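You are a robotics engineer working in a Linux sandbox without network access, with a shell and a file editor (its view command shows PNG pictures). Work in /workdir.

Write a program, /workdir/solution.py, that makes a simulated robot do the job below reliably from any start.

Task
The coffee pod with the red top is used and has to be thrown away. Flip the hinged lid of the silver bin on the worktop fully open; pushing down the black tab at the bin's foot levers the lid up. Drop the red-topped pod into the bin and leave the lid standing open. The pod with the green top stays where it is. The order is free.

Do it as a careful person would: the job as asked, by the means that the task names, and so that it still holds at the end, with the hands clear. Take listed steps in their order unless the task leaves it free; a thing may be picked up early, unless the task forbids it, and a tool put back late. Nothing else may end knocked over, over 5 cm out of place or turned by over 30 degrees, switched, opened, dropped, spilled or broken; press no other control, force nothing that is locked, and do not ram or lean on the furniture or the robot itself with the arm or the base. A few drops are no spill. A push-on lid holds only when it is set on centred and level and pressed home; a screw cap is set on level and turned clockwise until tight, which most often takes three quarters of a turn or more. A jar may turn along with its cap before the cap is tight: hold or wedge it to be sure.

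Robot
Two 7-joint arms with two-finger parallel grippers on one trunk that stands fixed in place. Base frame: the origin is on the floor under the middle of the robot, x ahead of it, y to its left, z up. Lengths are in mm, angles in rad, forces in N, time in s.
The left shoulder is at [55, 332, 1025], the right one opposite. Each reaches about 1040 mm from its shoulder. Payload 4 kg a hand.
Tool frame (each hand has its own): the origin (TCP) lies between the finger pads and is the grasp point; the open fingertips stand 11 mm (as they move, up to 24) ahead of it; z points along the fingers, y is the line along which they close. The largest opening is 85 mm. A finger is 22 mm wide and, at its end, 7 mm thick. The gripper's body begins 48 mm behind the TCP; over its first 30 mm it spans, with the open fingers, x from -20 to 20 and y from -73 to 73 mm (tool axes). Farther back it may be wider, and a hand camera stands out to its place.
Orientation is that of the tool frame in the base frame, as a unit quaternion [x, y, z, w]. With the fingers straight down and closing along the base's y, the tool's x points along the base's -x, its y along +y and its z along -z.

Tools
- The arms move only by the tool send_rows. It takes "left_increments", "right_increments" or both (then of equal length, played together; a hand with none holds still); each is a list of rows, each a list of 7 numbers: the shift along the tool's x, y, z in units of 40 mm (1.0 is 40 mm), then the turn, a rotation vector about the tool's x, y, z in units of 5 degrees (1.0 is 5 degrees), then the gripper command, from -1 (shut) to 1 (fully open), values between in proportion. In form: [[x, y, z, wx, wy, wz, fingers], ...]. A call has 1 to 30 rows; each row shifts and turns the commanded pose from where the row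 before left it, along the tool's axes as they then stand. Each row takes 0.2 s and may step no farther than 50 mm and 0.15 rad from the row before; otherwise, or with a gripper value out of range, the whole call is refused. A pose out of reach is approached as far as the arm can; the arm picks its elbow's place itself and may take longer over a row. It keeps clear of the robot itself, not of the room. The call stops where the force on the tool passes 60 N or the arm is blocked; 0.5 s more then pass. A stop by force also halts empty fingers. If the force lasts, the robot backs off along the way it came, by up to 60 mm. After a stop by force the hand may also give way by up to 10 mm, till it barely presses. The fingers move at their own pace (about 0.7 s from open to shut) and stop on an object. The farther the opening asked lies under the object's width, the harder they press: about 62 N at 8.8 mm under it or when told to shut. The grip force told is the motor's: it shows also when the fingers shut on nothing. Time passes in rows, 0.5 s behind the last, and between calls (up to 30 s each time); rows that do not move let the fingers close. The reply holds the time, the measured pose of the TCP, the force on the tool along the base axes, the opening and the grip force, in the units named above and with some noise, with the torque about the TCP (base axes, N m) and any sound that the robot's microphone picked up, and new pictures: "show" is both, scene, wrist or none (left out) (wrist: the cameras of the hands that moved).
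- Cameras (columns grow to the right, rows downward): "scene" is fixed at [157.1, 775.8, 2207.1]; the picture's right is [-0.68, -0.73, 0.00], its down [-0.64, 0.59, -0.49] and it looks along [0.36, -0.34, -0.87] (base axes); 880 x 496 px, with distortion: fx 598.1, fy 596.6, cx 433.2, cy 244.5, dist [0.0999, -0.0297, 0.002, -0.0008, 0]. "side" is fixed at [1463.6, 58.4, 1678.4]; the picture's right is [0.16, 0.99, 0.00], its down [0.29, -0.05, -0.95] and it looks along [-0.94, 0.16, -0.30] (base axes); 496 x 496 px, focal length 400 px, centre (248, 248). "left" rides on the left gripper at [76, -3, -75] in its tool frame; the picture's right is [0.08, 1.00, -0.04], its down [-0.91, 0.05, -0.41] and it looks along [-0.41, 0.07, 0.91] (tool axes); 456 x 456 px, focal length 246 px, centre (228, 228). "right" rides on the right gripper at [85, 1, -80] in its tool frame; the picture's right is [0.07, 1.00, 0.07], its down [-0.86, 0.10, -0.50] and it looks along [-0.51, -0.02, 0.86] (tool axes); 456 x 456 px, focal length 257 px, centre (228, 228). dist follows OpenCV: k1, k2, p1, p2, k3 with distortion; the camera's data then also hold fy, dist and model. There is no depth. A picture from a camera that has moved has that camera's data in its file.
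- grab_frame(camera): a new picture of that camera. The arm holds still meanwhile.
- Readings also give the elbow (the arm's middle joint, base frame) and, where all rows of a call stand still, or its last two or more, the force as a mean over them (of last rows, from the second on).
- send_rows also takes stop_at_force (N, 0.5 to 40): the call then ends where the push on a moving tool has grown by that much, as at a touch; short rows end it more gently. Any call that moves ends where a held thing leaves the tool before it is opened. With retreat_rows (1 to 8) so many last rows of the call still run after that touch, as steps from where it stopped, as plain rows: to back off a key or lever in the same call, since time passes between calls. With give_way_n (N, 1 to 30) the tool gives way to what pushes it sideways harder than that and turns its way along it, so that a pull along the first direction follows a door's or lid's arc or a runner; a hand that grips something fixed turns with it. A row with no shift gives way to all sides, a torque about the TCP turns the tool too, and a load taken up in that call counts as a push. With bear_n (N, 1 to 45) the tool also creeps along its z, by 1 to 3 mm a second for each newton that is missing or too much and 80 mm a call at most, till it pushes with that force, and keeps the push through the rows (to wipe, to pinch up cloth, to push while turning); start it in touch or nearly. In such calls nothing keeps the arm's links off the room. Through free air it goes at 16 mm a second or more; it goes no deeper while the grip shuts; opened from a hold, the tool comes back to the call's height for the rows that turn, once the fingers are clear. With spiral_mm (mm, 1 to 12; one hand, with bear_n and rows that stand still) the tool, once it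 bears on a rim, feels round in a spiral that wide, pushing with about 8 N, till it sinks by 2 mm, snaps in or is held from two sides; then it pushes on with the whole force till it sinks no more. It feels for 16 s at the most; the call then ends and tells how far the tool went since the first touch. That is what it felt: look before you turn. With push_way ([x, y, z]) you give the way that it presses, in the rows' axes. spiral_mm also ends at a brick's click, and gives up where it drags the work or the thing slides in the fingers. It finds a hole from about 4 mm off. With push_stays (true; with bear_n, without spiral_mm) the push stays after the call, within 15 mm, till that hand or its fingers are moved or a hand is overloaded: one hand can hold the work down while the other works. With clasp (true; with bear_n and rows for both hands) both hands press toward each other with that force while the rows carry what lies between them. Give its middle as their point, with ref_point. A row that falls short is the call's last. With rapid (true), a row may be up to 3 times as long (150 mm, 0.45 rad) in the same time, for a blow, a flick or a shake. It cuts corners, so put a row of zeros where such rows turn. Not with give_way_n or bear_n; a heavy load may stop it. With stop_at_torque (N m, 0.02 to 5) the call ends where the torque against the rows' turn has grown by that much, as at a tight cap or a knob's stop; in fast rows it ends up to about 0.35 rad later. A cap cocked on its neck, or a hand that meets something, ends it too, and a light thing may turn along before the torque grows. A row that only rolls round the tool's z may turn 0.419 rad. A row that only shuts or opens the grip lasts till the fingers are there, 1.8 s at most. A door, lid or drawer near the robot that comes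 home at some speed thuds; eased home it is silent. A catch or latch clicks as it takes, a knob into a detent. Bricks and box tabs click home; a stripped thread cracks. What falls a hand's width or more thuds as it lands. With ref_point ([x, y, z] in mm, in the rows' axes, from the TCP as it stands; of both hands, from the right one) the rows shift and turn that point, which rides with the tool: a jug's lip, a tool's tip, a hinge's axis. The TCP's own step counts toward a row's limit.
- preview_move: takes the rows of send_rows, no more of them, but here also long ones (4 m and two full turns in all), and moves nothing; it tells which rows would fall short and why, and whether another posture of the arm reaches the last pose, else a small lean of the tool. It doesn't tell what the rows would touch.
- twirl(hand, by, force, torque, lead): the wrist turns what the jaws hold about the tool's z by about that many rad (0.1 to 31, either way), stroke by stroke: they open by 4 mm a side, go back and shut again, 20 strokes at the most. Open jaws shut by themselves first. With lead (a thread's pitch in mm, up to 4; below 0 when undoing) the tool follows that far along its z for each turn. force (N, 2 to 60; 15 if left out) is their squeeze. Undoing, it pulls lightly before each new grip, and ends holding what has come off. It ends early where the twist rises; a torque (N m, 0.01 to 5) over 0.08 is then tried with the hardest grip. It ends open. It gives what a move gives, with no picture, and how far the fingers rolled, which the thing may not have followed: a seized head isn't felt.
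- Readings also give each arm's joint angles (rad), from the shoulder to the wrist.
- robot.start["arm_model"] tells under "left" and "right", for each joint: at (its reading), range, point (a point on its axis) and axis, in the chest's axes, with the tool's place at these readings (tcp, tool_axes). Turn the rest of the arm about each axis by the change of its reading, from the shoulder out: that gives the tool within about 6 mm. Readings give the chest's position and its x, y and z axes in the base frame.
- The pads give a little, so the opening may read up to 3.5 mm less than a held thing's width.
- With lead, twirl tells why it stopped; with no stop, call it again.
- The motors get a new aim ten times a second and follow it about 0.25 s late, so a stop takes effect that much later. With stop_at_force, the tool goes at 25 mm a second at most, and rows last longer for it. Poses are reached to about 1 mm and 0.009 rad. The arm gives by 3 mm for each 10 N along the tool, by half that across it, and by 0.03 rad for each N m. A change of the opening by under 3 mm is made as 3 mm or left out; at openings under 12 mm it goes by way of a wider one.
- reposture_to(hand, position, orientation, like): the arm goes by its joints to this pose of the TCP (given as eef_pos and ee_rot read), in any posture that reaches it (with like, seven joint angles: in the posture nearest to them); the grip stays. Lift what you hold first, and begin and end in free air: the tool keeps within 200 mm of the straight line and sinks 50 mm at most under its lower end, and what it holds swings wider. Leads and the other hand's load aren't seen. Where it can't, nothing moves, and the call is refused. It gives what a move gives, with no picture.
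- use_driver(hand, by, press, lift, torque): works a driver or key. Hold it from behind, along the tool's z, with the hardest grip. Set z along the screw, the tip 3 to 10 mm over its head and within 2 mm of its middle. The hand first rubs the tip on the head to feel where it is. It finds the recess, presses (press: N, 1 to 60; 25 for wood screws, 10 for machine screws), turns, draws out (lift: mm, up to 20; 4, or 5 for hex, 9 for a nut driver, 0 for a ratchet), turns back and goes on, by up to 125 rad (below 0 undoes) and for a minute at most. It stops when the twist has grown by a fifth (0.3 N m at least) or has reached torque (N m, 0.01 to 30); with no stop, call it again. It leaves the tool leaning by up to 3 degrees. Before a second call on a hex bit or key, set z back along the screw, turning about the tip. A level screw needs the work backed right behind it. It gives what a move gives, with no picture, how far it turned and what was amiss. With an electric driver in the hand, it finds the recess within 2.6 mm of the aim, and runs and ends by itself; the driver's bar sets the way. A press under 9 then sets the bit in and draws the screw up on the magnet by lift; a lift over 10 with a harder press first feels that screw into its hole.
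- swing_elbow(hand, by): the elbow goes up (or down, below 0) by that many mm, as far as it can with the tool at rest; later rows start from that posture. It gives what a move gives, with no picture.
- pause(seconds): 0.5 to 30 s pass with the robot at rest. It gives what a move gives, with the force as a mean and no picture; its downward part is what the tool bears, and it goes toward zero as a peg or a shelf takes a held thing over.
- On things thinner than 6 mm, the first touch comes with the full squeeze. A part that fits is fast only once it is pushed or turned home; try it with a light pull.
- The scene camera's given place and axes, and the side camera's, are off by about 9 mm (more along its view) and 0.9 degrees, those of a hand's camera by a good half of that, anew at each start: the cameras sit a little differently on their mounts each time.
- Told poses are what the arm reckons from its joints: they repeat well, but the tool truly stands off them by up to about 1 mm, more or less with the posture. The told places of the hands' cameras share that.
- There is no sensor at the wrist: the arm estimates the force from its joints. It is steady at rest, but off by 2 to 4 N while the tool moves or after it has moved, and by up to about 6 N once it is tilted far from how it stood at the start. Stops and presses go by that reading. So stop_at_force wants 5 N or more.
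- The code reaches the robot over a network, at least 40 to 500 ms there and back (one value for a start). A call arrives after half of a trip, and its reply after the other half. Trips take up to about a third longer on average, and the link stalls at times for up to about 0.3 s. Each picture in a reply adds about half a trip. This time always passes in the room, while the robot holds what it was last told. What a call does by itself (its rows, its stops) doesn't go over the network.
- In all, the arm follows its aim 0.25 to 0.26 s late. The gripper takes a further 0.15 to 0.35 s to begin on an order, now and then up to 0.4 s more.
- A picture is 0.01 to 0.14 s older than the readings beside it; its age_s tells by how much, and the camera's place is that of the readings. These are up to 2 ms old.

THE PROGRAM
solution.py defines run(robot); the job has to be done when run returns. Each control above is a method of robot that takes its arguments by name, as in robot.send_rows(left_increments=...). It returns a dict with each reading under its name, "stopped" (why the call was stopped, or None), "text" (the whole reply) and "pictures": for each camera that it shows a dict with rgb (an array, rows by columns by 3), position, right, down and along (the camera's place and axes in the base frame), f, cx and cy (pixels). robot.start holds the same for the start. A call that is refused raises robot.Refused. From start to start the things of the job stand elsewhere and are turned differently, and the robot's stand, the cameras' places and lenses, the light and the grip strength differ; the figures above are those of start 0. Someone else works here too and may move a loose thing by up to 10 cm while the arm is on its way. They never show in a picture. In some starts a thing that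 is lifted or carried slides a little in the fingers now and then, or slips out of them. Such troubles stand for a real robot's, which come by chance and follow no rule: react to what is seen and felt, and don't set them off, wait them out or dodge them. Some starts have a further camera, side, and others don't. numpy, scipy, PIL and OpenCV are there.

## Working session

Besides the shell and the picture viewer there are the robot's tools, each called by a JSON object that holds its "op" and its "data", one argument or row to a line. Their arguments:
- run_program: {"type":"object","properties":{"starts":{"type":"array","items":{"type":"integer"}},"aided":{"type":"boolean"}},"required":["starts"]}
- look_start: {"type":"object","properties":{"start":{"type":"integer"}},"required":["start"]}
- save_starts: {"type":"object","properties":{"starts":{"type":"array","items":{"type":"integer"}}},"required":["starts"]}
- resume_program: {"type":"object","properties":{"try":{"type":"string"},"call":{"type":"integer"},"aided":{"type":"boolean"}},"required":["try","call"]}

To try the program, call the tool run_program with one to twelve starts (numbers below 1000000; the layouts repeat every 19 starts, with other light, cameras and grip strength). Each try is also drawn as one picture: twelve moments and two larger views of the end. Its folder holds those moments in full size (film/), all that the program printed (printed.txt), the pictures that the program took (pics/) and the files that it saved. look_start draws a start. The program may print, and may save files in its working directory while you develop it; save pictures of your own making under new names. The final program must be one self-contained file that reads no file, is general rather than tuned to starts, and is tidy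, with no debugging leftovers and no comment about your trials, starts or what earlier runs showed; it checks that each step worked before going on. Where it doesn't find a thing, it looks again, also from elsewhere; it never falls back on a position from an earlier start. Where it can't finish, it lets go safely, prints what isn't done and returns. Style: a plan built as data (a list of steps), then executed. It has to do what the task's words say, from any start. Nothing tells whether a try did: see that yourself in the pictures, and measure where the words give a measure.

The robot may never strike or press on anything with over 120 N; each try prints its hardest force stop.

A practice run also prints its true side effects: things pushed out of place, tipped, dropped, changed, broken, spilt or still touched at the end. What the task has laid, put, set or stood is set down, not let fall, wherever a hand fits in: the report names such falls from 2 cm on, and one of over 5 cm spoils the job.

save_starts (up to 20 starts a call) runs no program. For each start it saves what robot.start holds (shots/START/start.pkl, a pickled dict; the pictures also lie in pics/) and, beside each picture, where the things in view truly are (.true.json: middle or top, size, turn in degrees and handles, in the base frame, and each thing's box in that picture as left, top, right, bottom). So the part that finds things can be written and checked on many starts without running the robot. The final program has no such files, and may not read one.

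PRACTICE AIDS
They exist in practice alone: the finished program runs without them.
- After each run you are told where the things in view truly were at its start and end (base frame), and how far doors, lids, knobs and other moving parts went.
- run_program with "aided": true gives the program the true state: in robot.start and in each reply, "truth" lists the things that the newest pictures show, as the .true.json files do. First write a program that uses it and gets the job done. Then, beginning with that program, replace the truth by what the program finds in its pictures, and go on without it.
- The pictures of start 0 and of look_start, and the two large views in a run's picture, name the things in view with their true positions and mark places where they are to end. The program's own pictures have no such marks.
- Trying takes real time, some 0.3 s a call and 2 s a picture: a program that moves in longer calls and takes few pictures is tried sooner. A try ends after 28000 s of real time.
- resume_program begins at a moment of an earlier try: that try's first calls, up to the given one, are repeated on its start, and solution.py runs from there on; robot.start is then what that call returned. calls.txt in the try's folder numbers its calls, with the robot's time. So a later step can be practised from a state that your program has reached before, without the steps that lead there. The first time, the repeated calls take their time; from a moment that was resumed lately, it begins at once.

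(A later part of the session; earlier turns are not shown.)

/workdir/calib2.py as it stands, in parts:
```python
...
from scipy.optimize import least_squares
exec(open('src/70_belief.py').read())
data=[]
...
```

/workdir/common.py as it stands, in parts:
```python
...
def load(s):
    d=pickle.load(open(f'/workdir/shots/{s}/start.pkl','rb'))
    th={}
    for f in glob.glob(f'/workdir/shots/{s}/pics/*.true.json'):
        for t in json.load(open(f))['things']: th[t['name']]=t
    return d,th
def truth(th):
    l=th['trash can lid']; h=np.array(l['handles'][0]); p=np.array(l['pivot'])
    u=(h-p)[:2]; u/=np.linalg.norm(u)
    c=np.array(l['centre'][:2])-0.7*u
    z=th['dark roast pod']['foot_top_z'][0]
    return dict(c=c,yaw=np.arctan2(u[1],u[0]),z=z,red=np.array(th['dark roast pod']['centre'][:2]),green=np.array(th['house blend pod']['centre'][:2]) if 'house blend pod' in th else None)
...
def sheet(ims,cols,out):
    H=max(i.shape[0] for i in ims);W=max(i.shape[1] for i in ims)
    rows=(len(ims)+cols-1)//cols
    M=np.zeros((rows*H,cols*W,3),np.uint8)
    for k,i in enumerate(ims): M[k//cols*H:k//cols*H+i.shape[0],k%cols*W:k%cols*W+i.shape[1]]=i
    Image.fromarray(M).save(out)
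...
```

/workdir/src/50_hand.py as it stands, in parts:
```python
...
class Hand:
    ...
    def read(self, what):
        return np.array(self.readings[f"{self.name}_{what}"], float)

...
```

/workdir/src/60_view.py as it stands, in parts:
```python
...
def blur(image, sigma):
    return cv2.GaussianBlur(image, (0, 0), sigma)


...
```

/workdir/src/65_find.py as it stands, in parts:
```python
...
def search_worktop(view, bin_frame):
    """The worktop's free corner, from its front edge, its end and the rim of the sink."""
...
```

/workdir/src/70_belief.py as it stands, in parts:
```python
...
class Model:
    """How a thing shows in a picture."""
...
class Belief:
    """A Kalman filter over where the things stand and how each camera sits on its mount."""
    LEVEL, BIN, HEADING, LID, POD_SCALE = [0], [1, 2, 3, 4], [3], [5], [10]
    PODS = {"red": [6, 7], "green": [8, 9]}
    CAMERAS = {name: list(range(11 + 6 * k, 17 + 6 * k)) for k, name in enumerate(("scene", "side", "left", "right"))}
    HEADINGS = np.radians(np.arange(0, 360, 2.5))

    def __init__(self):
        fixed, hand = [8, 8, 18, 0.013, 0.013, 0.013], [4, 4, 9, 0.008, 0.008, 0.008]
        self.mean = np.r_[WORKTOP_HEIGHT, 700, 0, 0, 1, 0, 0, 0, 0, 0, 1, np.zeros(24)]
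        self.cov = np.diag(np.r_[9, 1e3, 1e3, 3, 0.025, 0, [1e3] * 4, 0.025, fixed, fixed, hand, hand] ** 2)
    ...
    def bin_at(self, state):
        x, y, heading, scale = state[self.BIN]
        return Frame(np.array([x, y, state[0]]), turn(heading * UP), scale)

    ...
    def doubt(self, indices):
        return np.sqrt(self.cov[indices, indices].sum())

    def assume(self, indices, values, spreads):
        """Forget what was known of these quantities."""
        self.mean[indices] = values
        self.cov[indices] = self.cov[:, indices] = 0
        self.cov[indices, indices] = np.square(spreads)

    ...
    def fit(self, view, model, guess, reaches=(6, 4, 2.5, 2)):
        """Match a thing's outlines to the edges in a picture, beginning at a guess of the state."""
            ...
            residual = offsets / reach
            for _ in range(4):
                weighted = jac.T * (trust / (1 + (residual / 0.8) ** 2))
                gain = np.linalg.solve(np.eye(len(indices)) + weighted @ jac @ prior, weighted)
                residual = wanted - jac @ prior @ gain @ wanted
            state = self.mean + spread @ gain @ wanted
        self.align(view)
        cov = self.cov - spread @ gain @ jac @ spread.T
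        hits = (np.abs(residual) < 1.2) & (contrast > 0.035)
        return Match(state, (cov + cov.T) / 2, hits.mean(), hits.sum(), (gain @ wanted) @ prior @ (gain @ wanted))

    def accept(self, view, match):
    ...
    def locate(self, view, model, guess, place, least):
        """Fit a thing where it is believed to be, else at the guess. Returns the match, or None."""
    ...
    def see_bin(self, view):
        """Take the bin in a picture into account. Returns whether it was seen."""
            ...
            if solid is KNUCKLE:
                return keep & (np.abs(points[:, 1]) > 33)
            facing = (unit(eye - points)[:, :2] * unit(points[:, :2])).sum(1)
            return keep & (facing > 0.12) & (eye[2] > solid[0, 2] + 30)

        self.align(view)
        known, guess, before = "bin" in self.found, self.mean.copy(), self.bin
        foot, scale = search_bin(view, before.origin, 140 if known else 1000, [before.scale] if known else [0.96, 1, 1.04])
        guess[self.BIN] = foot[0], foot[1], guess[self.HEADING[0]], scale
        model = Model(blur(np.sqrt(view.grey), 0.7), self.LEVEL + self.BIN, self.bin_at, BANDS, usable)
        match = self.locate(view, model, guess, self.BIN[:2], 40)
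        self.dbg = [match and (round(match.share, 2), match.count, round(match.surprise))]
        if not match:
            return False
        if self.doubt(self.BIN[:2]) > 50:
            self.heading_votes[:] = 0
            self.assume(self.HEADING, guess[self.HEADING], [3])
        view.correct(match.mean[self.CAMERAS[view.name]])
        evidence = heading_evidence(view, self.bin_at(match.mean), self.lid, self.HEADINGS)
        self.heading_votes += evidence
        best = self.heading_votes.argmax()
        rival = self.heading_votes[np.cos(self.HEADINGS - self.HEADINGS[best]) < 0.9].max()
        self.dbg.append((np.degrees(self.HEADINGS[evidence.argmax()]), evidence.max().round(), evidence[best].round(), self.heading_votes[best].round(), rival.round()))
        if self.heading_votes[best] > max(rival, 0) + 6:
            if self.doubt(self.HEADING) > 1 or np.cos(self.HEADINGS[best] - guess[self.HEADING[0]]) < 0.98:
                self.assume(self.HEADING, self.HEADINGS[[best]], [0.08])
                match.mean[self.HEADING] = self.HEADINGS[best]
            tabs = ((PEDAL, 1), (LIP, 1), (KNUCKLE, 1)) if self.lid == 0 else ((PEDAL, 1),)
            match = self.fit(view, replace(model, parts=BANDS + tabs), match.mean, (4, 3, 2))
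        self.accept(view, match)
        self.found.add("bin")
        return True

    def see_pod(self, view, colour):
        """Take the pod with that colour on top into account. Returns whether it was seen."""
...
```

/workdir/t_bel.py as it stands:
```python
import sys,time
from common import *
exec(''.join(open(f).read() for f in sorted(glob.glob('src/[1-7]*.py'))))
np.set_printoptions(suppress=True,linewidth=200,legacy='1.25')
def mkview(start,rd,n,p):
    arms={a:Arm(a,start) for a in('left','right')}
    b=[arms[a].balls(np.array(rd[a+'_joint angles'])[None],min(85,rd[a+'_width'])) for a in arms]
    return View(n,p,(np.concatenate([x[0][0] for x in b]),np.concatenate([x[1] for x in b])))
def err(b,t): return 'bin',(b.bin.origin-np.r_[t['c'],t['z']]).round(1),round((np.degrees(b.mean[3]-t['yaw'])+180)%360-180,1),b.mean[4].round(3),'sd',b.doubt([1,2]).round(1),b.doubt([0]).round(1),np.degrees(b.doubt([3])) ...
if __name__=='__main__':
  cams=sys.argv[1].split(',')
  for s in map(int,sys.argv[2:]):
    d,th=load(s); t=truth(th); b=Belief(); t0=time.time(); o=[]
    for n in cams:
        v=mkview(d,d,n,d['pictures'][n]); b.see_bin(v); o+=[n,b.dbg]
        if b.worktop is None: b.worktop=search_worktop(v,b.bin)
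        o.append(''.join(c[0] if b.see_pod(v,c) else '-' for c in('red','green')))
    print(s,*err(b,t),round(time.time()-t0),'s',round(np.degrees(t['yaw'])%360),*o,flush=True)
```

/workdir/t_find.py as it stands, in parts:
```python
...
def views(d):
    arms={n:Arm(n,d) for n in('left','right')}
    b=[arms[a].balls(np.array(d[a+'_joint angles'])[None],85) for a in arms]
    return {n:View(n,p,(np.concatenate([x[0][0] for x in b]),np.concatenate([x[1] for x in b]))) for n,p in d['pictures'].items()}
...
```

```bash
cd /workdir && cat > ed.py <<'EOF'
def sub(f,a,b):
    s=open(f).read(); assert s.count(a)==1,(f,s.count(a),a); open(f,'w').write(s.replace(a,b))
EOF
python - <<'EOF'
from ed import sub
f='src/70_belief.py'
sub(f,'''        model = Model(blur(np.sqrt(view.grey), 0.7), self.LEVEL + self.BIN, self.bin_at, BANDS, usable)
        match = self.locate(view, model, guess, self.BIN[:2], 40)''','''        model = Model(blur(np.sqrt(view.grey), 0.7), self.LEVEL + self.BIN + self.SCALE, self.bin_at, BANDS, usable)
        match = self.locate(view, model, guess, self.BIN, 40)''')
sub(f,'''        if self.doubt(self.BIN[:2]) > 50:
            self.heading_votes[:] = 0
            self.assume(self.HEADING, guess[self.HEADING], [3])''','''        if self.doubt(self.BIN) > 50:
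            self.heading_votes[:] = 0
            self.found.discard("heading")''')
sub(f,'''            if self.doubt(self.HEADING) > 1 or np.cos(self.HEADINGS[best] - guess[self.HEADING[0]]) < 0.98:
                self.assume(self.HEADING, self.HEADINGS[[best]], [0.08])
''','''            if "heading" not in self.found or np.cos(self.HEADINGS[best] - guess[self.HEADING]) < 0.98:
                self.assume(self.HEADING, self.HEADINGS[best], 0.08)
                self.found.add("heading")
''')
sub(f,'replace(model, parts=BANDS + tabs), match.mean, (4, 3, 2))','model, match.mean, (4, 3, 2))')
sub(f,'            match = self.fit(view, model, match.mean','            model = replace(model, indices=model.indices + self.HEADING, parts=BANDS + tabs)\n            match = self.fit(view, model, match.mean')
sub(f,'guess[self.BIN] = foot[0], foot[1], guess[self.HEADING[0]], scale','guess[self.BIN + self.SCALE] = foot[0], foot[1], scale')
sub(f,'LEVEL, BIN, HEADING, LID, POD_SCALE = [0], [1, 2, 3, 4], [3], [5], [10]','LEVEL, BIN, HEADING, SCALE, LID, POD_SCALE = [0], [1, 2], [3], [4], [5], [10]')
sub(f,'x, y, heading, scale = state[self.BIN]','x, y, heading, scale = state[self.BIN + self.HEADING + self.SCALE]')
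EOF
cat > t_hand.py <<'EOF'
from t_bel import *
for s in map(int,sys.argv[1:]):
    d,out=pickle.load(open(f'runs/009_start{s}/views.pkl','rb')); t=truth(load(s)[1]); b=Belief()
    for n,rd,p in [('scene',d,d['pictures']['scene'])]+[(n,rd,r['pictures'][n]) for n,rd,r in out]:
        t0=time.time(); v=mkview(d,rd,n,p); b.see_bin(v); o=[b.dbg]
        if b.worktop is None: b.worktop=search_worktop(v,b.bin)
        for c in('red','green'): b.dbg=None; b.see_pod(v,c); o.append(b.dbg)
        print(s,n,*err(b,t),b.doubt([6,7]).round(1),round(time.time()-t0,1),'s',*o,flush=True)
EOF
export OMP_NUM_THREADS=1; (python t_bel.py scene,side,left,right $(seq 0 19) > /tmp/a 2>&1 & python t_hand.py 14 18 37 > /tmp/b 2>&1; wait); cat /tmp/a /tmp/b
```

```text
0 bin [-0.2  1.1 -1.1] 0.2 0.994 sd 6.5 5.5 0.4 red [0. 3.] 7 s 87 scene [(0.93, 105, 1), (87.5, 87.0, 87.0, 87.0, 0.0)] rg side [(0.95, 99, 0), (87.5, 31.0, 31.0, 119.0, -13.0)] rg left [(0.97, 77, 4), (90.0, 29.0, 29.0, 147.0, -13.0)] -g right [None] --
1 bin [-6.6  1.   6.1] -0.0 0.992 sd 5.8 5.1 0.4 red [-7.8  0.5] 6 s 182 scene [(0.93, 115, 4), (180.0, 30.0, 30.0, 30.0, -11.0)] rg side [(0.96, 101, 2), (180.0, 30.0, 30.0, 60.0, -17.0)] rg left [(0.72, 66, 2), (182.5, 39.0, 39.0, 99.0, -17.0)] -g right [None] --
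2 bin [-2.9  1.  -0.5] -0.7 0.992 sd 6.6 5.6 0.6 red [-5.2  2.5] 6 s 288 scene [(0.92, 103, 2), (285.0, 27.0, 27.0, 27.0, -4.0)] r- side [(0.84, 68, 1), (287.50000000000006, 51.0, 50.0, 77.0, -13.0)] r- left [(0.98, 63, 1), (172.5, 1.0, 0.0, 77.0, -28.0)] -g right [None] --
3 bin [ 4.5  2.4 -4.3] 0.6 1.003 sd 12.2 6.8 0.6 red [6.2 2.2] 7 s 78 scene [(0.81, 91, 1), (77.5, 60.0, 60.0, 60.0, -2.0)] rg side [(0.91, 97, 0), (80.0, 16.0, 14.0, 75.0, 7.0)] r- left [None] -- right [None] --
4 bin [ 1.1  0.  -4.5] -0.1 1.002 sd 6.1 5.1 0.4 red [1.1 0.6] 6 s 108 scene [(0.83, 106, 1), (107.5, 60.0, 60.0, 60.0, 15.0)] rg side [(0.91, 96, 1), (300.0, 23.0, 21.0, 81.0, 6.0)] rg left [(0.85, 44, 0), (102.5, 30.0, 29.0, 110.0, 6.0)] -g right [None] --
5 bin [-7.5  0.6  7.3] 0.3 0.994 sd 6.3 4.6 0.5 red [-6.8  3.1] 7 s 83 scene [(0.91, 101, 1), (85.0, 37.0, 37.0, 37.0, 3.0)] rg side [(0.89, 85, 0), (85.0, 18.0, 18.0, 55.0, -5.0)] rg left [None] -g right [None] r-
6 bin [ 4.6 -2.  -2.3] -0.1 1.004 sd 6.7 5.1 0.4 red [ 4.3 -1.7] 7 s 216 scene [(0.88, 111, 1), (215.0, 20.0, 20.0, 20.0, 5.0)] r- side [(0.99, 94, 1), (217.5, 51.0, 51.0, 70.0, -19.0)] r- left [(1.0, 55, 0), (202.5, 18.0, 14.0, 84.0, -13.0)] -g right [None] --
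7 bin [-1.9 -0.8  8. ] -0.0 0.991 sd 6.8 5.5 0.5 red [0.1 1.6] 5 s 35 scene [(0.76, 94, 1), (35.0, 41.0, 41.0, 41.0, 6.0)] rg side [(0.94, 99, 1), (32.5, 39.0, 38.0, 80.0, -32.0)] r- left [None] -g right [None] --
8 bin [-1.4 -0.3  3.5] -0.0 1.003 sd 5.0 4.4 0.4 red [-5.1 -2.1] 5 s 169 scene [(0.75, 44, 1), (167.5, 21.0, 21.0, 21.0, 8.0)] rg side [(0.91, 108, 1), (167.5, 56.0, 56.0, 77.0, 21.0)] rg left [(0.67, 53, 1), (167.5, 25.0, 25.0, 101.0, 21.0)] -g right [None] r-
9 bin [-1.7 -3.5  5.5] 0.6 0.996 sd 7.2 5.1 0.5 red [-0.2 -1.7] 4 s 134 scene [(0.91, 129, 1), (135.0, 40.0, 40.0, 40.0, -12.0)] rg side [(0.94, 99, 1), (132.5, 47.0, 47.0, 87.0, 7.0)] rg left [None] -- right [(0.93, 53, 0), (137.5, 10.0, 8.0, 93.0, 7.0)] --
10 bin [-2.4 -1.2 -0.8] -0.0 0.998 sd 6.5 5.3 0.5 red [-1.3 -1.9] 7 s 307 scene [(0.82, 71, 1), (307.5, 92.0, 92.0, 92.0, -2.0)] r- side [(0.79, 84, 1), (307.5, 57.0, 57.0, 149.0, -8.0)] rg left [(0.87, 58, 2), (157.5, 9.0, 0.0, 149.0, -8.0)] -g right [None] --
11 bin [ 0.1  0.9 -1.5] 0.4 0.995 sd 7.9 5.3 0.5 red [ 0.3 -0.4] 8 s 64 scene [(0.88, 105, 1), (65.0, 35.0, 35.0, 35.0, -19.0)] rg side [(0.82, 76, 1), (62.50000000000001, 41.0, 39.0, 74.0, 8.0)] rg left [None] -- right [None] r-
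12 bin [-0.9 -1.4 -1.3] -0.2 1.001 sd 6.3 5.2 0.4 red [-1.4 -2.5] 6 s 156 scene [(0.84, 77, 1), (155.0, 56.0, 56.0, 56.0, -15.0)] rg side [(0.96, 107, 1), (157.5, 50.0, 48.0, 104.0, -16.0)] rg left [None] -g right [None] --
13 bin [ 3.5 -7.5  7.3] -0.2 0.994 sd 15.3 7.9 0.6 red [ 2.9 -6. ] 6 s 191 scene [(0.91, 111, 1), (192.5, 47.0, 47.0, 47.0, -0.0)] r- side [(0.93, 110, 2), (192.5, 27.0, 27.0, 74.0, 13.0)] rg left [None] -- right [None] --
14 bin [-0.9 -0.8 -4.7] -0.1 1.0 sd 5.5 4.6 0.5 red [-0.5  0.1] 6 s 110 scene [(0.75, 94, 0), (107.5, 76.0, 76.0, 76.0, 3.0)] r- side [(0.91, 105, 2), (267.5, 18.0, 17.0, 93.0, 15.0)] rg left [(1.0, 56, 1), (150.0, 24.0, 0.0, 93.0, 15.0)] -g right [None] r-
15 bin [-0.2  1.1  5.6] 0.4 0.992 sd 6.1 5.2 0.5 red [-1.   2.1] 6 s 216 scene [(0.9, 132, 1), (217.5, 26.0, 26.0, 26.0, 6.0)] rg side [(0.92, 97, 1), (215.0, 53.0, 52.0, 78.0, 10.0)] rg left [(0.98, 61, 1), (197.5, 10.0, 0.0, 78.0, 13.0)] -g right [None] --
16 bin [4.1 5.5 0.8] -0.0 0.998 sd 6.7 5.6 0.5 red [1.4 3.6] 6 s 239 scene [(0.82, 110, 1), (237.49999999999997, 25.0, 25.0, 25.0, 21.0)] rg side [(0.9, 93, 0), (242.49999999999997, 25.0, 24.0, 49.0, -11.0)] -- left [(0.98, 106, 1), (237.49999999999997, 14.0, 14.0, 61.0, -4.0)] -g right [None] --
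17 bin [-0.3 -3.8  6.2] -0.6 0.996 sd 6.1 5.1 0.3 red [-2.4 -3.9] 6 s 181 scene [(0.77, 98, 0), (180.0, 15.0, 15.0, 15.0, 1.0)] rg side [(0.97, 98, 1), (185.0, 39.0, 38.0, 50.0, 1.0)] r- left [(0.56, 64, 1), (180.0, 46.0, 45.0, 95.0, 2.0)] -g right [None] --
18 bin [ 2.7 -4.5 -2.4] 0.0 1.004 sd 6.8 5.2 0.5 red [ 2.8 -5.2] 6 s 221 scene [(0.9, 115, 0), (220.0, 23.0, 23.0, 23.0, 2.0)] rg side [(0.89, 57, 1), (210.00000000000003, 25.0, 21.0, 44.0, 6.0)] -g left [(0.9, 64, 2), (200.0, 10.0, 0.0, 44.0, 6.0)] -g right [None] --
19 bin [ 0.2  1.1 -0.3] -0.2 0.993 sd 7.1 5.9 0.4 red [-0.5  3.3] 6 s 87 scene [(0.96, 116, 1), (87.5, 84.0, 84.0, 84.0, -16.0)] rg side [(0.89, 67, 0), (267.5, 21.0, 7.0, 92.0, -23.0)] r- left [(1.0, 80, 1), (90.0, 36.0, 33.0, 125.0, -28.0)] -g right [None] --
14 scene bin [-18.4   8.   -3.3] -1.0 0.99 sd 19.2 8.5 0.8 red [-19.7  15.6] 22.3 4.5 s [(0.75, 94, 0), (107.5, 76.0, 76.0, 76.0, 3.0)] [(0.93, 13, 0)] None
14 left bin [-18.4   8.   -3.3] -1.0 0.99 sd 19.2 8.5 0.8 red [-19.7  15.6] 22.3 0.4 s [None] None None
14 left bin [-18.4   8.   -3.3] -1.0 0.99 sd 19.2 8.5 0.8 red [-19.7  15.6] 22.3 0.4 s [None] None None
14 left bin [ 0.1 -1.4 -1.1] -0.1 0.987 sd 8.8 5.5 0.4 red [1.4 1. ] 11.5 0.6 s [(0.63, 93, 4), (110.0, 43.0, 43.0, 118.0, 3.0)] None [(1.0, 46, 1)]
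14 left bin [-2.1 -6.7 -1.3] 0.0 0.994 sd 5.9 2.9 0.3 red [-1.6 -4. ] 6.4 0.6 s [(0.68, 90, 2), (110.0, 68.0, 68.0, 186.0, -5.0)] [(0.78, 7, 1)] None
14 left bin [-0.8 -1.4  0.3] -0.0 1.001 sd 3.3 2.1 0.2 red [-1.   0.4] 3.9 0.6 s [(1.0, 83, 2), (20.0, 9.0, 3.0, 190.0, -3.0)] [(1.0, 17, 2)] None
14 left bin [-0.7 -1.8 -0.5] -0.0 1.002 sd 1.1 0.5 0.2 red [-1.2 -0.5] 0.8 0.6 s [(1.0, 88, 2), (247.50000000000003, 3.0, 0.0, 190.0, -3.0)] [(1.0, 48, 1)] None
14 left bin [-0.  -2.5 -1. ] -0.1 1.003 sd 0.5 0.3 0.2 red [-0.7 -1.3] 0.3 0.6 s [(0.98, 47, 4), (197.5, 27.0, 0.0, 190.0, -23.0)] [(0.98, 61, 3)] [None]
14 right bin [-0.  -2.5 -1. ] -0.1 1.003 sd 0.5 0.3 0.1 red [-0.7 -1.3] 0.3 0.6 s [(0.57, 72, 1), (107.5, 47.0, 47.0, 236.0, -23.0)] None None
14 right bin [-0.  -2.5 -1. ] -0.1 1.003 sd 0.5 0.3 0.1 red [-0.7 -1.3] 0.3 0.4 s [None] None None
14 right bin [ 0.1 -2.8 -1.1] -0.1 1.003 sd 0.5 0.2 0.1 red [-0.7 -1.4] 0.2 0.6 s [(0.7, 108, 3), (107.5, 22.0, 21.0, 257.0, -23.0)] None None
14 right bin [ 0.4 -2.2 -1. ] -0.0 1.003 sd 0.4 0.2 0.1 red [-0.7 -1.4] 0.2 0.6 s [(0.57, 81, 12), (107.5, 66.0, 66.0, 323.0, -39.0)] None None
14 right bin [ 0.4 -2.2 -1. ] -0.0 1.003 sd 0.4 0.2 0.1 red [-0.7 -1.4] 0.2 0.4 s [None] None None
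14 right bin [ 0.3 -2.3 -1. ] -0.0 1.003 sd 0.4 0.2 0.1 red [-2.6  2.3] 0.4 0.5 s [None] [(0.97, 56, 1)] None
14 right bin [ 0.3 -1.5 -0.5] 0.0 1.002 sd 0.3 0.2 0.1 red [2.7 2.7] 0.5 0.6 s [(0.99, 79, 17), (115.0, 11.0, 9.0, 332.0, -39.0)] [(0.97, 73, 0)] None
18 scene bin [12.7 -3.7 -3.5] 0.0 1.003 sd 18.0 8.3 1.0 red [15.2 -3.9] 19.5 4.4 s [(0.89, 116, 0), (220.0, 23.0, 23.0, 23.0, 2.0)] [(1.0, 18, 1)] [(1.0, 19, 1)]
18 left bin [ 1.9  2.1 -2. ] -0.5 1.004 sd 6.6 5.6 0.7 red [1.1 2. ] 6.2 0.5 s [None] [(1.0, 49, 2)] [(1.0, 8, 1)]
18 left bin [-0.5  0.3 -1. ] 0.1 1.003 sd 3.6 3.4 0.4 red [0.5 0. ] 3.3 0.6 s [(0.89, 124, 2), (220.0, 26.0, 26.0, 49.0, 2.0)] [(1.0, 41, 2)] None
18 left bin [-0.7  0.8 -0. ] 0.2 1.002 sd 1.6 1.4 0.2 red [-0.6  0.4] 1.4 0.6 s [(0.69, 87, 0), (220.0, 72.0, 72.0, 121.0, 8.0)] [(1.0, 28, 1)] None
18 left bin [-0.3  0.7 -0.4] 0.2 1.001 sd 1.0 0.8 0.2 red [-0.4  0.4] 0.8 0.6 s [(0.68, 84, 0), (222.5, 51.0, 51.0, 172.0, 8.0)] [(1.0, 50, 1)] None
18 left bin [-0.5  0.7 -0.3] 0.2 1.001 sd 0.6 0.4 0.1 red [-0.5  0.5] 0.5 0.4 s [None] [(1.0, 67, 0)] [None]
18 right bin [-0.5  0.7 -0.3] 0.2 1.001 sd 0.6 0.4 0.1 red [-0.5  0.5] 0.5 0.4 s [None] [(1.0, 51, 2)] [(1.0, 21, 1)]
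18 right bin [-0.1  0.6 -0.5] 0.2 1.001 sd 0.6 0.3 0.1 red [-0.2  0.5] 0.4 0.4 s [None] [(0.97, 30, 3)] None
18 right bin [ 0.4  0.6 -0.6] 0.1 1.002 sd 0.4 0.2 0.1 red [0.1 0.6] 0.2 0.6 s [(0.67, 91, 2), (222.5, 26.0, 26.0, 196.0, 8.0)] [(1.0, 75, 3)] None
18 right bin [ 0.4  0.9 -0.7] 0.1 1.003 sd 0.3 0.2 0.1 red [0.3 0.7] 0.2 0.6 s [(0.63, 86, 5), (220.0, 64.0, 64.0, 260.0, 27.0)] None [(1.0, 19, 1)]
18 right bin [ 0.4  0.9 -0.7] 0.1 1.003 sd 0.3 0.2 0.1 red [0.3 0.7] 0.2 0.4 s [None] None None
18 right bin [ 0.6  0.9 -0.7] 0.1 1.002 sd 0.3 0.1 0.1 red [0.4 0.8] 0.2 0.6 s [(0.67, 91, 2), (222.5, 50.0, 49.0, 309.0, 27.0)] [(0.98, 48, 0)] None
18 right bin [ 0.3  1.1 -0.5] 0.2 1.002 sd 0.3 0.1 0.1 red [0.4 0.8] 0.1 0.4 s [None] [(0.97, 60, 9)] None
37 scene bin [-2.7 -3.5 -4. ] -0.7 1.008 sd 16.0 8.5 1.1 red [-5.2 -4.4] 17.6 4.2 s [(0.84, 105, 0), (217.5, 14.0, 14.0, 14.0, -11.0)] [(1.0, 19, 1)] [(1.0, 20, 1)]
37 left bin [ 1.  -1.5 -0.7] -0.8 1.007 sd 7.6 5.1 1.0 red [-1.5 -1.8] 7.2 0.4 s [None] [(1.0, 55, 0)] None
37 left bin [ 2.3 -1.5  1.4] -0.8 1.004 sd 4.5 4.8 1.0 red [ 0.2 -1.1] 3.0 0.4 s [None] [(0.97, 60, 1)] None
37 left bin [ 0.4 -0.9  1.4] -0.4 1.002 sd 2.1 0.8 0.5 red [-0.2 -1. ] 1.3 0.6 s [(0.79, 124, 1), (225.0, 34.0, 32.0, 45.0, 2.0)] [(1.0, 34, 1)] None
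37 left bin [0.7 0.4 0.9] 0.1 1.003 sd 0.7 0.4 0.3 red [ 0.2 -0.6] 0.6 0.6 s [(0.66, 87, 7), (220.0, 81.0, 81.0, 126.0, -5.0)] [(1.0, 29, 1)] None
37 left bin [0.7 0.4 0.9] 0.1 1.003 sd 0.7 0.4 0.3 red [ 0.2 -0.6] 0.6 0.4 s [None] None None
37 left bin [0.7 0.2 0.9] 0.2 1.001 sd 0.5 0.3 0.2 red [ 0.3 -0.1] 0.3 0.6 s [(0.66, 83, 0), (222.5, 54.0, 53.0, 179.0, -5.0)] [(1.0, 52, 7)] None
37 left bin [0.7 0.1 1. ] 0.2 1.0 sd 0.5 0.3 0.1 red [ 0.2 -0.2] 0.2 0.4 s [None] [(1.0, 65, 3)] None
37 right bin [0.6 0.1 1. ] 0.1 1.0 sd 0.5 0.3 0.1 red [ 0.2 -0.2] 0.2 0.6 s [(0.86, 49, 2), (237.49999999999997, 16.0, 4.0, 184.0, -5.0)] [(1.0, 35, 2)] None
37 right bin [0.7 0.  0.9] 0.1 1.0 sd 0.5 0.3 0.1 red [ 0.2 -0.3] 0.2 0.4 s [None] [(1.0, 45, 2)] [(1.0, 22, 7)]
37 right bin [ 1.4 -0.1  0.2] -0.0 1.001 sd 0.4 0.2 0.1 red [ 0.5 -0.3] 0.2 0.6 s [(0.86, 101, 9), (222.5, 26.0, 24.0, 208.0, -7.0)] [(0.98, 45, 2)] None
37 right bin [1.3 0.  0.3] 0.0 1.001 sd 0.3 0.2 0.1 red [ 0.5 -0.3] 0.2 0.6 s [(0.67, 92, 1), (220.0, 26.0, 26.0, 233.0, 9.0)] None [(0.95, 18, 1)]
37 right bin [1.3 0.  0.3] 0.0 1.001 sd 0.3 0.2 0.1 red [ 0.5 -0.4] 0.2 0.6 s [(0.98, 78, 1), (235.0, 4.0, -1.0, 232.0, -1.0)] None None
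37 right bin [1.2 0.  0.3] -0.0 1.0 sd 0.3 0.1 0.1 red [ 0.4 -0.3] 0.1 0.6 s [(0.89, 42, 1), (245.00000000000003, 20.0, 10.0, 243.0, -1.0)] [(0.98, 49, 2)] None
37 right bin [1.3 0.  0.2] -0.0 1.0 sd 0.2 0.1 0.1 red [ 0.4 -0.4] 0.1 0.6 s [(0.77, 63, 0), (247.50000000000003, 13.0, 6.0, 248.0, -2.0)] [(1.0, 53, 4)] None
```

```bash
cd /workdir && python - <<'EOF'
from ed import sub
f='src/70_belief.py'
sub(f,'''        hits = (np.abs(residual) < 1.2) & (contrast > 0.035)
''','''        hits = (np.abs(residual) < 1.2) & (contrast > 0.035)
        self.dbgpts = pixels, hits, offsets, normals, contrast
''')
EOF
cat > t_hand2.py <<'EOF'
from t_bel import *
s=int(sys.argv[1]); ims=[]
d,out=pickle.load(open(f'runs/009_start{s}/views.pkl','rb')); t=truth(load(s)[1]); b=Belief()
for n,rd,p in [('scene',d,d['pictures']['scene'])]+[(n,rd,r['pictures'][n]) for n,rd,r in out]:
    v=mkview(d,rd,n,p); b.dbgpts=None; ok=b.see_bin(v); pts=b.dbgpts
    if b.worktop is None: b.worktop=search_worktop(v,b.bin)
    for c in('red','green'): b.see_pod(v,c)
    if n!='scene':
        im=p['rgb'].copy(); im[v.free_depth<900]//=2
        if pts:
            for px,h,o,nn,c in zip(*pts): cv2.circle(im,tuple(np.int32(px.round())),1,(0,255,0) if h else (255,0,0) if c>.035 else (0,0,255),-1)
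        cv2.putText(im,f'{n} {ok}',(5,15),0,.5,(255,255,0)); ims.append(im)
sheet(ims[:12],4,'v/a.png')
EOF
OMP_NUM_THREADS=1 python t_hand2.py 14
```

```text
(no output)
```

View /workdir/v/a.png

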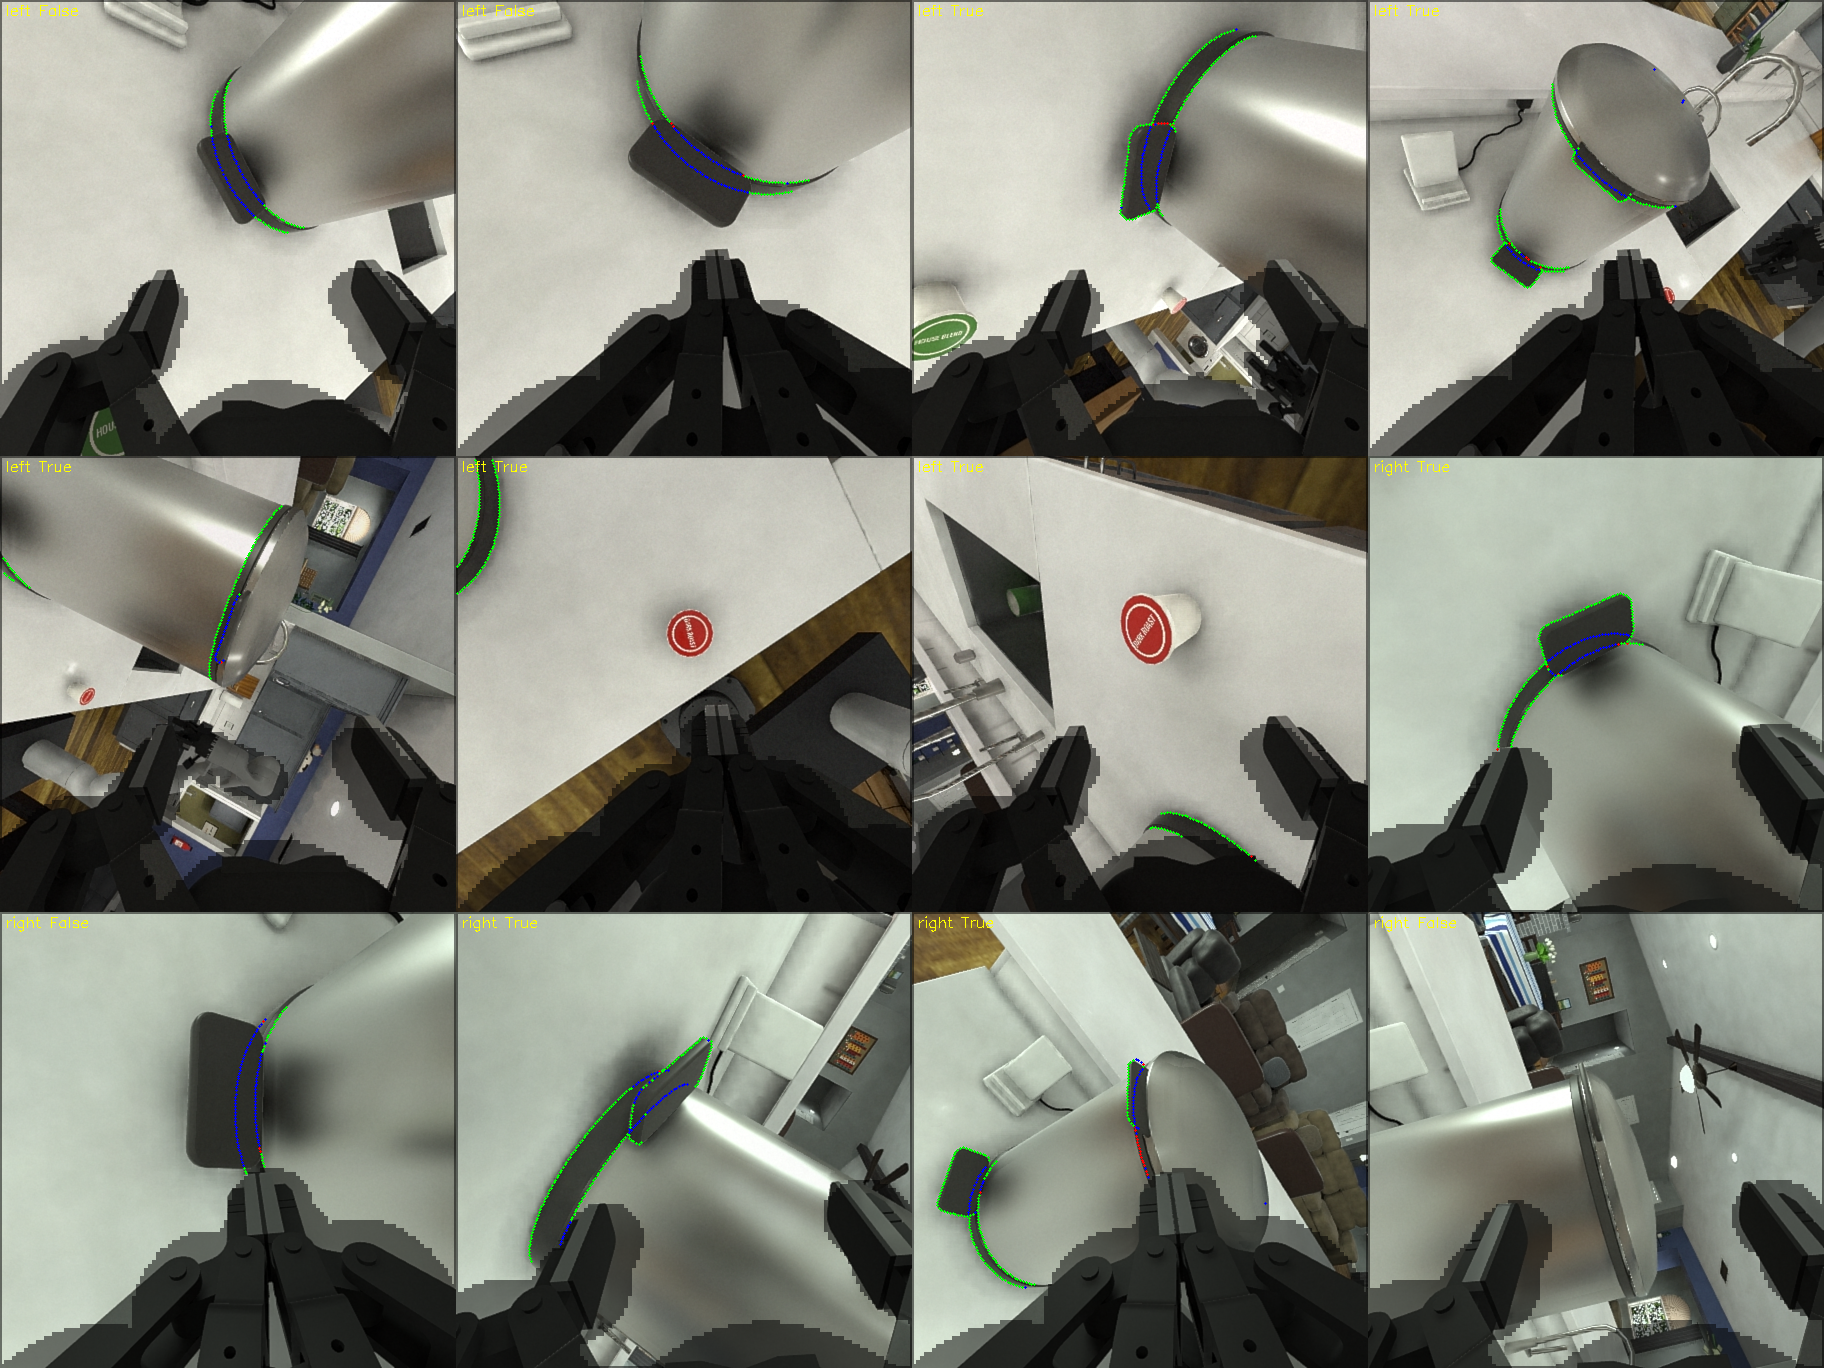

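```bash
cd /workdir && cat runs/004_start17/printed.txt | head -50; cat runs/005_start17/printed.txt | head -40; cat runs/006_start36/printed.txt | head -30;  cat exp_flick.py | tail -30; cat t_basket.py
```

```text
[ 0.42443003  0.         -0.90546074]
go 1.6 [380.0, 326.6, 1100.9] [-0.2, -0.7, 1.0] 0.0 None [('n lid', -0.0), ('pedal', -0.0), ('rawer', 0.0)]
go 3.4 [474.2, 326.5, 998.0] [-1.3, -0.3, 0.5] 0.0 None [('n lid', -0.0), ('pedal', -0.0), ('rawer', 0.0)]
go 5.3 [475.2, 328.2, 984.4] [-2.2, 0.8, 2.1] 0.0 None [('n lid', -0.0), ('pedal', -0.0), ('rawer', 0.0)]
step 8
go 7.3 [476.5, 327.8, 953.3] [-0.4, 3.2, 16.1] 0.0 None [('n lid', 68.2), ('pedal', 6.5), ('rawer', 0.0)]
p 9.2 [476.4, 327.8, 953.2] [-0.5, 3.2, 16.2] 0.0 None [('n lid', 68.2), ('pedal', 6.5), ('rawer', 0.0)]
go 11.6 [473.5, 326.3, 982.5] [-2.0, 0.8, 9.8] 0.0 None [('n lid', 1.6), ('pedal', 0.2), ('rawer', 0.0)]
go 12.7 [474.1, 326.2, 983.3] [-1.8, -0.1, 6.0] 0.0 None [('n lid', -0.0), ('pedal', 0.0), ('rawer', 0.0)]
step 13
go 14.3 [475.6, 326.6, 954.1] [-1.0, -0.8, 3.4] 0.0 stopped in row 3 (left hand): the force on the tool passed its limit at 60 N (the readings are from after the stop); the commanded pose is now the measured one [('n lid', 66.4), ('pedal', 6.3), ('rawer', 0.0)]
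p 16.3 [475.6, 326.6, 954.1] [-1.0, -0.8, 3.7] 0.0 None [('n lid', 66.3), ('pedal', 6.3), ('rawer', 0.0)]
go 18.6 [474.3, 327.3, 983.6] [-0.4, -0.3, -0.7] 0.0 None [('n lid', -0.0), ('pedal', -0.0), ('rawer', 0.0)]
go 19.8 [475.0, 326.3, 984.5] [-1.1, -0.8, 0.0] 0.0 None [('n lid', -0.0), ('pedal', -0.0), ('rawer', 0.0)]
step 20
go 20.9 [476.6, 326.2, 953.4] [-1.1, -0.1, 16.5] 0.0 None [('n lid', 68.8), ('pedal', 6.5), ('rawer', 0.0)]
p 22.9 [476.5, 326.2, 953.4] [-0.2, -0.2, 16.3] 0.0 None [('n lid', 68.2), ('pedal', 6.5), ('rawer', 0.0)]
go 25.3 [474.0, 327.4, 982.2] [-2.3, 0.4, 10.9] 0.0 None [('n lid', 2.2), ('pedal', 0.2), ('rawer', 0.0)]
go 26.4 [474.3, 327.7, 983.3] [-2.1, -0.5, 9.2] 0.0 None [('n lid', -0.0), ('pedal', 0.0), ('rawer', 0.0)]
step 40
go 27.4 [476.6, 327.1, 953.3] [-2.8, 2.6, 23.4] 0.0 None [('n lid', 70.7), ('pedal', 6.5), ('rawer', 0.0)]
p 29.3 [476.5, 327.2, 953.3] [-3.2, 2.7, 23.4] 0.0 None [('n lid', 68.2), ('pedal', 6.5), ('rawer', 0.0)]
go 31.7 [473.6, 327.1, 978.4] [-3.4, 1.0, 9.2] 0.0 None [('n lid', 10.6), ('pedal', 1.0), ('rawer', 0.0)]
go 34.2 [380.0, 327.8, 1097.0] [-0.1, 0.2, 1.0] 0.0 None [('n lid', -0.0), ('pedal', -0.0), ('rawer', 0.0)]
[ 0.42443003  0.         -0.90546074]
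go 1.6 [380.0, 326.6, 1100.9] [-0.2, -0.7, 1.0] 0.0 None [('n lid', -0.0), ('pedal', -0.0), ('rawer', 0.0)]
go 3.4 [474.2, 326.5, 998.0] [-1.3, -0.3, 0.5] 0.0 None [('n lid', -0.0), ('pedal', -0.0), ('rawer', 0.0)]
[-3.75, -3.75, -3.75, -3.75] 5.0 [475.0, 327.7, 983.3] [-0.7, -0.6, 2.8] 0.0 None [('n lid', -0.0), ('pedal', 0.0), ('rawer', 0.0)]
[-34, 4] 6.2 [475.9, 327.3, 956.2] [1.2, -0.6, 8.4] 0.0 None [('n lid', 61.8), ('pedal', 5.9), ('rawer', 0.0)]
p 7.4 [475.7, 327.2, 955.8] [1.0, -0.7, 8.0] 0.0 None [('n lid', 62.5), ('pedal', 6.0), ('rawer', 0.0)]
[6, 6, 6, 6, 6] 9.2 [474.5, 327.9, 983.1] [0.4, 0.0, 3.0] 0.0 None [('n lid', -0.0), ('pedal', 0.0), ('rawer', 0.0)]
[-38, 8] 10.4 [475.2, 327.1, 955.3] [0.3, 0.1, 6.4] 0.0 None [('n lid', 63.8), ('pedal', 6.1), ('rawer', 0.0)]
p 11.7 [475.2, 327.1, 955.3] [0.4, 0.1, 6.4] 0.0 None [('n lid', 63.8), ('pedal', 6.1), ('rawer', 0.0)]
[6, 6, 6, 6, 6] 13.4 [474.8, 327.6, 983.3] [0.2, 0.1, 2.1] 0.0 None [('n lid', -0.0), ('pedal', 0.0), ('rawer', 0.0)]
[-42, 12] 14.6 [474.4, 327.2, 953.6] [-0.8, -0.5, 4.3] 0.0 None [('n lid', 68.0), ('pedal', 6.5), ('rawer', 0.0)]
p 15.9 [474.4, 327.2, 953.6] [-0.7, -0.6, 4.2] 0.0 None [('n lid', 68.0), ('pedal', 6.5), ('rawer', 0.0)]
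[6, 6, 6, 6, 6] 17.7 [474.4, 327.9, 982.4] [-8.9, 3.1, 19.1] 0.0 None [('n lid', 1.6), ('pedal', 0.2), ('rawer', 0.0)]
[-46, 16] 18.9 [473.8, 327.3, 953.4] [-1.6, -0.2, 5.3] 0.0 None [('n lid', 68.2), ('pedal', 6.5), ('rawer', 0.0)]
p 20.1 [473.9, 327.3, 953.4] [-2.0, 0.1, 5.1] 0.0 None [('n lid', 68.1), ('pedal', 6.5), ('rawer', 0.0)]
[6, 6, 6, 6, 6] 21.9 [474.0, 327.6, 982.7] [-1.1, 0.4, 4.6] 0.0 None [('n lid', 1.0), ('pedal', 0.1), ('rawer', 0.0)]
[-50, 20] 23.1 [473.8, 326.9, 953.3] [1.1, -0.2, 3.2] 0.0 None [('n lid', 74.4), ('pedal', 6.5), ('rawer', 0.0)]
p 24.4 [473.8, 326.9, 953.3] [0.7, 0.5, 4.6] 0.0 None [('n lid', 68.2), ('pedal', 6.5), ('rawer', 0.0)]
[6, 6, 6, 6, 6] 26.2 [474.5, 327.7, 982.2] [-3.5, 1.7, 9.7] 0.0 None [('n lid', 2.2), ('pedal', 0.2), ('rawer', 0.0)]
[-54, 24] 27.5 [477.4, 327.2, 953.7] [-3.4, 1.5, 6.5] 0.0 stopped in row 2 (left hand): the force on the tool passed its limit at 102 N (the readings are from after the stop); the commanded pose is now the measured one [('n lid', 77.2), ('pedal', 6.5), ('rawer', 0.0)]
p 28.8 [477.4, 327.2, 953.7] [-2.9, 1.6, 6.1] 0.0 None [('n lid', 77.2), ('pedal', 6.5), ('rawer', 0.0)]
-0.07]
right_width: 85.1
right_grasp_force: 0.0
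right_joint angles: [2.04, -0.733, 1.047, 1.618, 0.651, 1.874, 2.238]
right_elbow: [193.0, -574.0, 1340.8]
chest position: [-0.1, -0.0, 1024.6]
chest axes: [[1.0, 0.0, 0.0001], [0.0, 1.0, 0.0], [-0.0001, 0.0, 1.0]]
stops so far: 1, the hardest at 102 N
go 31.2 [379.3, 326.8, 1098.6] [-1.1, -0.5, 0.3] 0.0 None [('n lid', 77.2), ('pedal', -0.0), ('rawer', 0.0)]
[ 0.42261826  0.         -0.90630779]
[13.7, 11.6, 7.9] 11.1 [475.7, 327.6, 954.5] [1.4, -0.1, 7.6] 0.0 None [('n lid', 65.7), ('pedal', 6.3), ('rawer', 0.0)]
dt 0.277 [51.6, 36.5, 13.5, -0.0, -0.0, -0.0, -0.0, -0.0, -0.0, -0.0, -0.0, -0.0, -0.0]
        tr={t['name']:t for t in (r.get('truth') or {}).get('things',[])} if isinstance(r.get('truth'),dict) else {t['name']:t for t in (r.get('truth') or [])}
        print(tag,r['t'],r['left_eef_pos'],r['left_ft_force'],r['left_width'],r['stopped'],[(n[-5:],t.get('now')) for n,t in tr.items() if 'now' in t])
    def go(p,R,step=30,**kw):
        p0,R0=pose(); rv=Rot.from_matrix(R0.T@R).as_rotvec()
        n=max(1,int(np.ceil(max(np.linalg.norm(p-p0)/step,np.linalg.norm(rv)/0.12))))
        rows=[];Rc=R0
        for i in range(n):
            rows.append([*(Rc.T@(p-p0)/n/40),*(np.degrees(rv)/n/5),S['g']]); Rc=Rc@Rot.from_rotvec(rv/n).as_matrix()
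        S['r']=robot.send_rows(left_increments=[[float(x) for x in r] for r in rows],**kw); rep('go')
    R0=pose()[1]
    R=Rot.from_rotvec([0,-np.radians(25),0]).as_matrix()@R0
    print(R[:,2])
    S['g']=-1
    tip=np.array([485,327,957.])
    go(np.array([380,327,1100.]),R)
    go(tip-R[:,2]*24+[0,0,20],R)
    def dz(l,**kw):
        S['r']=robot.send_rows(left_increments=[[*map(float,R.T@np.array([0,0,d])/40),0,0,0,-1] for d in l],**kw); rep(str(l))
    z=S['r']['left_eef_pos'][2]
    dz([(983-z)/4]*4)
    for D in [34,38,42,46,50,54]:
        dz([-D,D-30],rapid=True)
        st=S['r']['stopped']
        S['r']=robot.pause(seconds=0.5); rep('p')
        if st: break
        dz([6]*5)
        if [t for t in S['r']['truth'] if t['name']=='trash can lid'][0]['now']>80: break
    print(S['r']['text'][-300:])
    robot.grab_frame(camera='side')
    go(np.array([380,327,1100.]),R,show='both')
from t_find import *
import t_find
fix={tuple(a[1]):Frame(a[2],a[3]) for a in pickle.load(open('camfix.pkl','rb'))}
D={}
for s in range(38):
    V=views(load(s)[0])
    for v in V.values(): v.frame=fix.get(tuple(v.told.origin),v.frame)
    D[s]=V,Frame(*room(s))
par=dict(r=160,bow=135,rr=150,rz=105)
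def ev(p,ss):
    t_find.BASKET_RADIUS,t_find.BASKET_BOW,t_find.BASKET_RIM=p['r'],p['bow'],(p['rr'],p['rz'])
    return [search_basket([D[s][0][c] for c in cams],D[s][1]) for s in ss]
cams=('scene','side','left'); ss=[3,6,9,11,12,22]
best=sum(x[1].max() for x in ev(par,ss))
for stp in(12,12,6):
    for k in par:
        for sg in(-1,1):
            p=dict(par); p[k]+=sg*stp; sc=sum(x[1].max() for x in ev(p,ss))
            if sc>best: best,par=sc,p; break
print(par,best)
for l in range(19):
    o=[]
    for cams in(('scene','side','left'),('scene','left')):
        for pl,sc in ev(par,[l,l+19]):
            b=pl[sc.argmax()]; o.append(f"{b[0]:.0f},{b[1]:.0f} {sc.max():.2f}/{sc[norm(pl-b)>45].max():.2f}")
    print(l,' | '.join(o))
```

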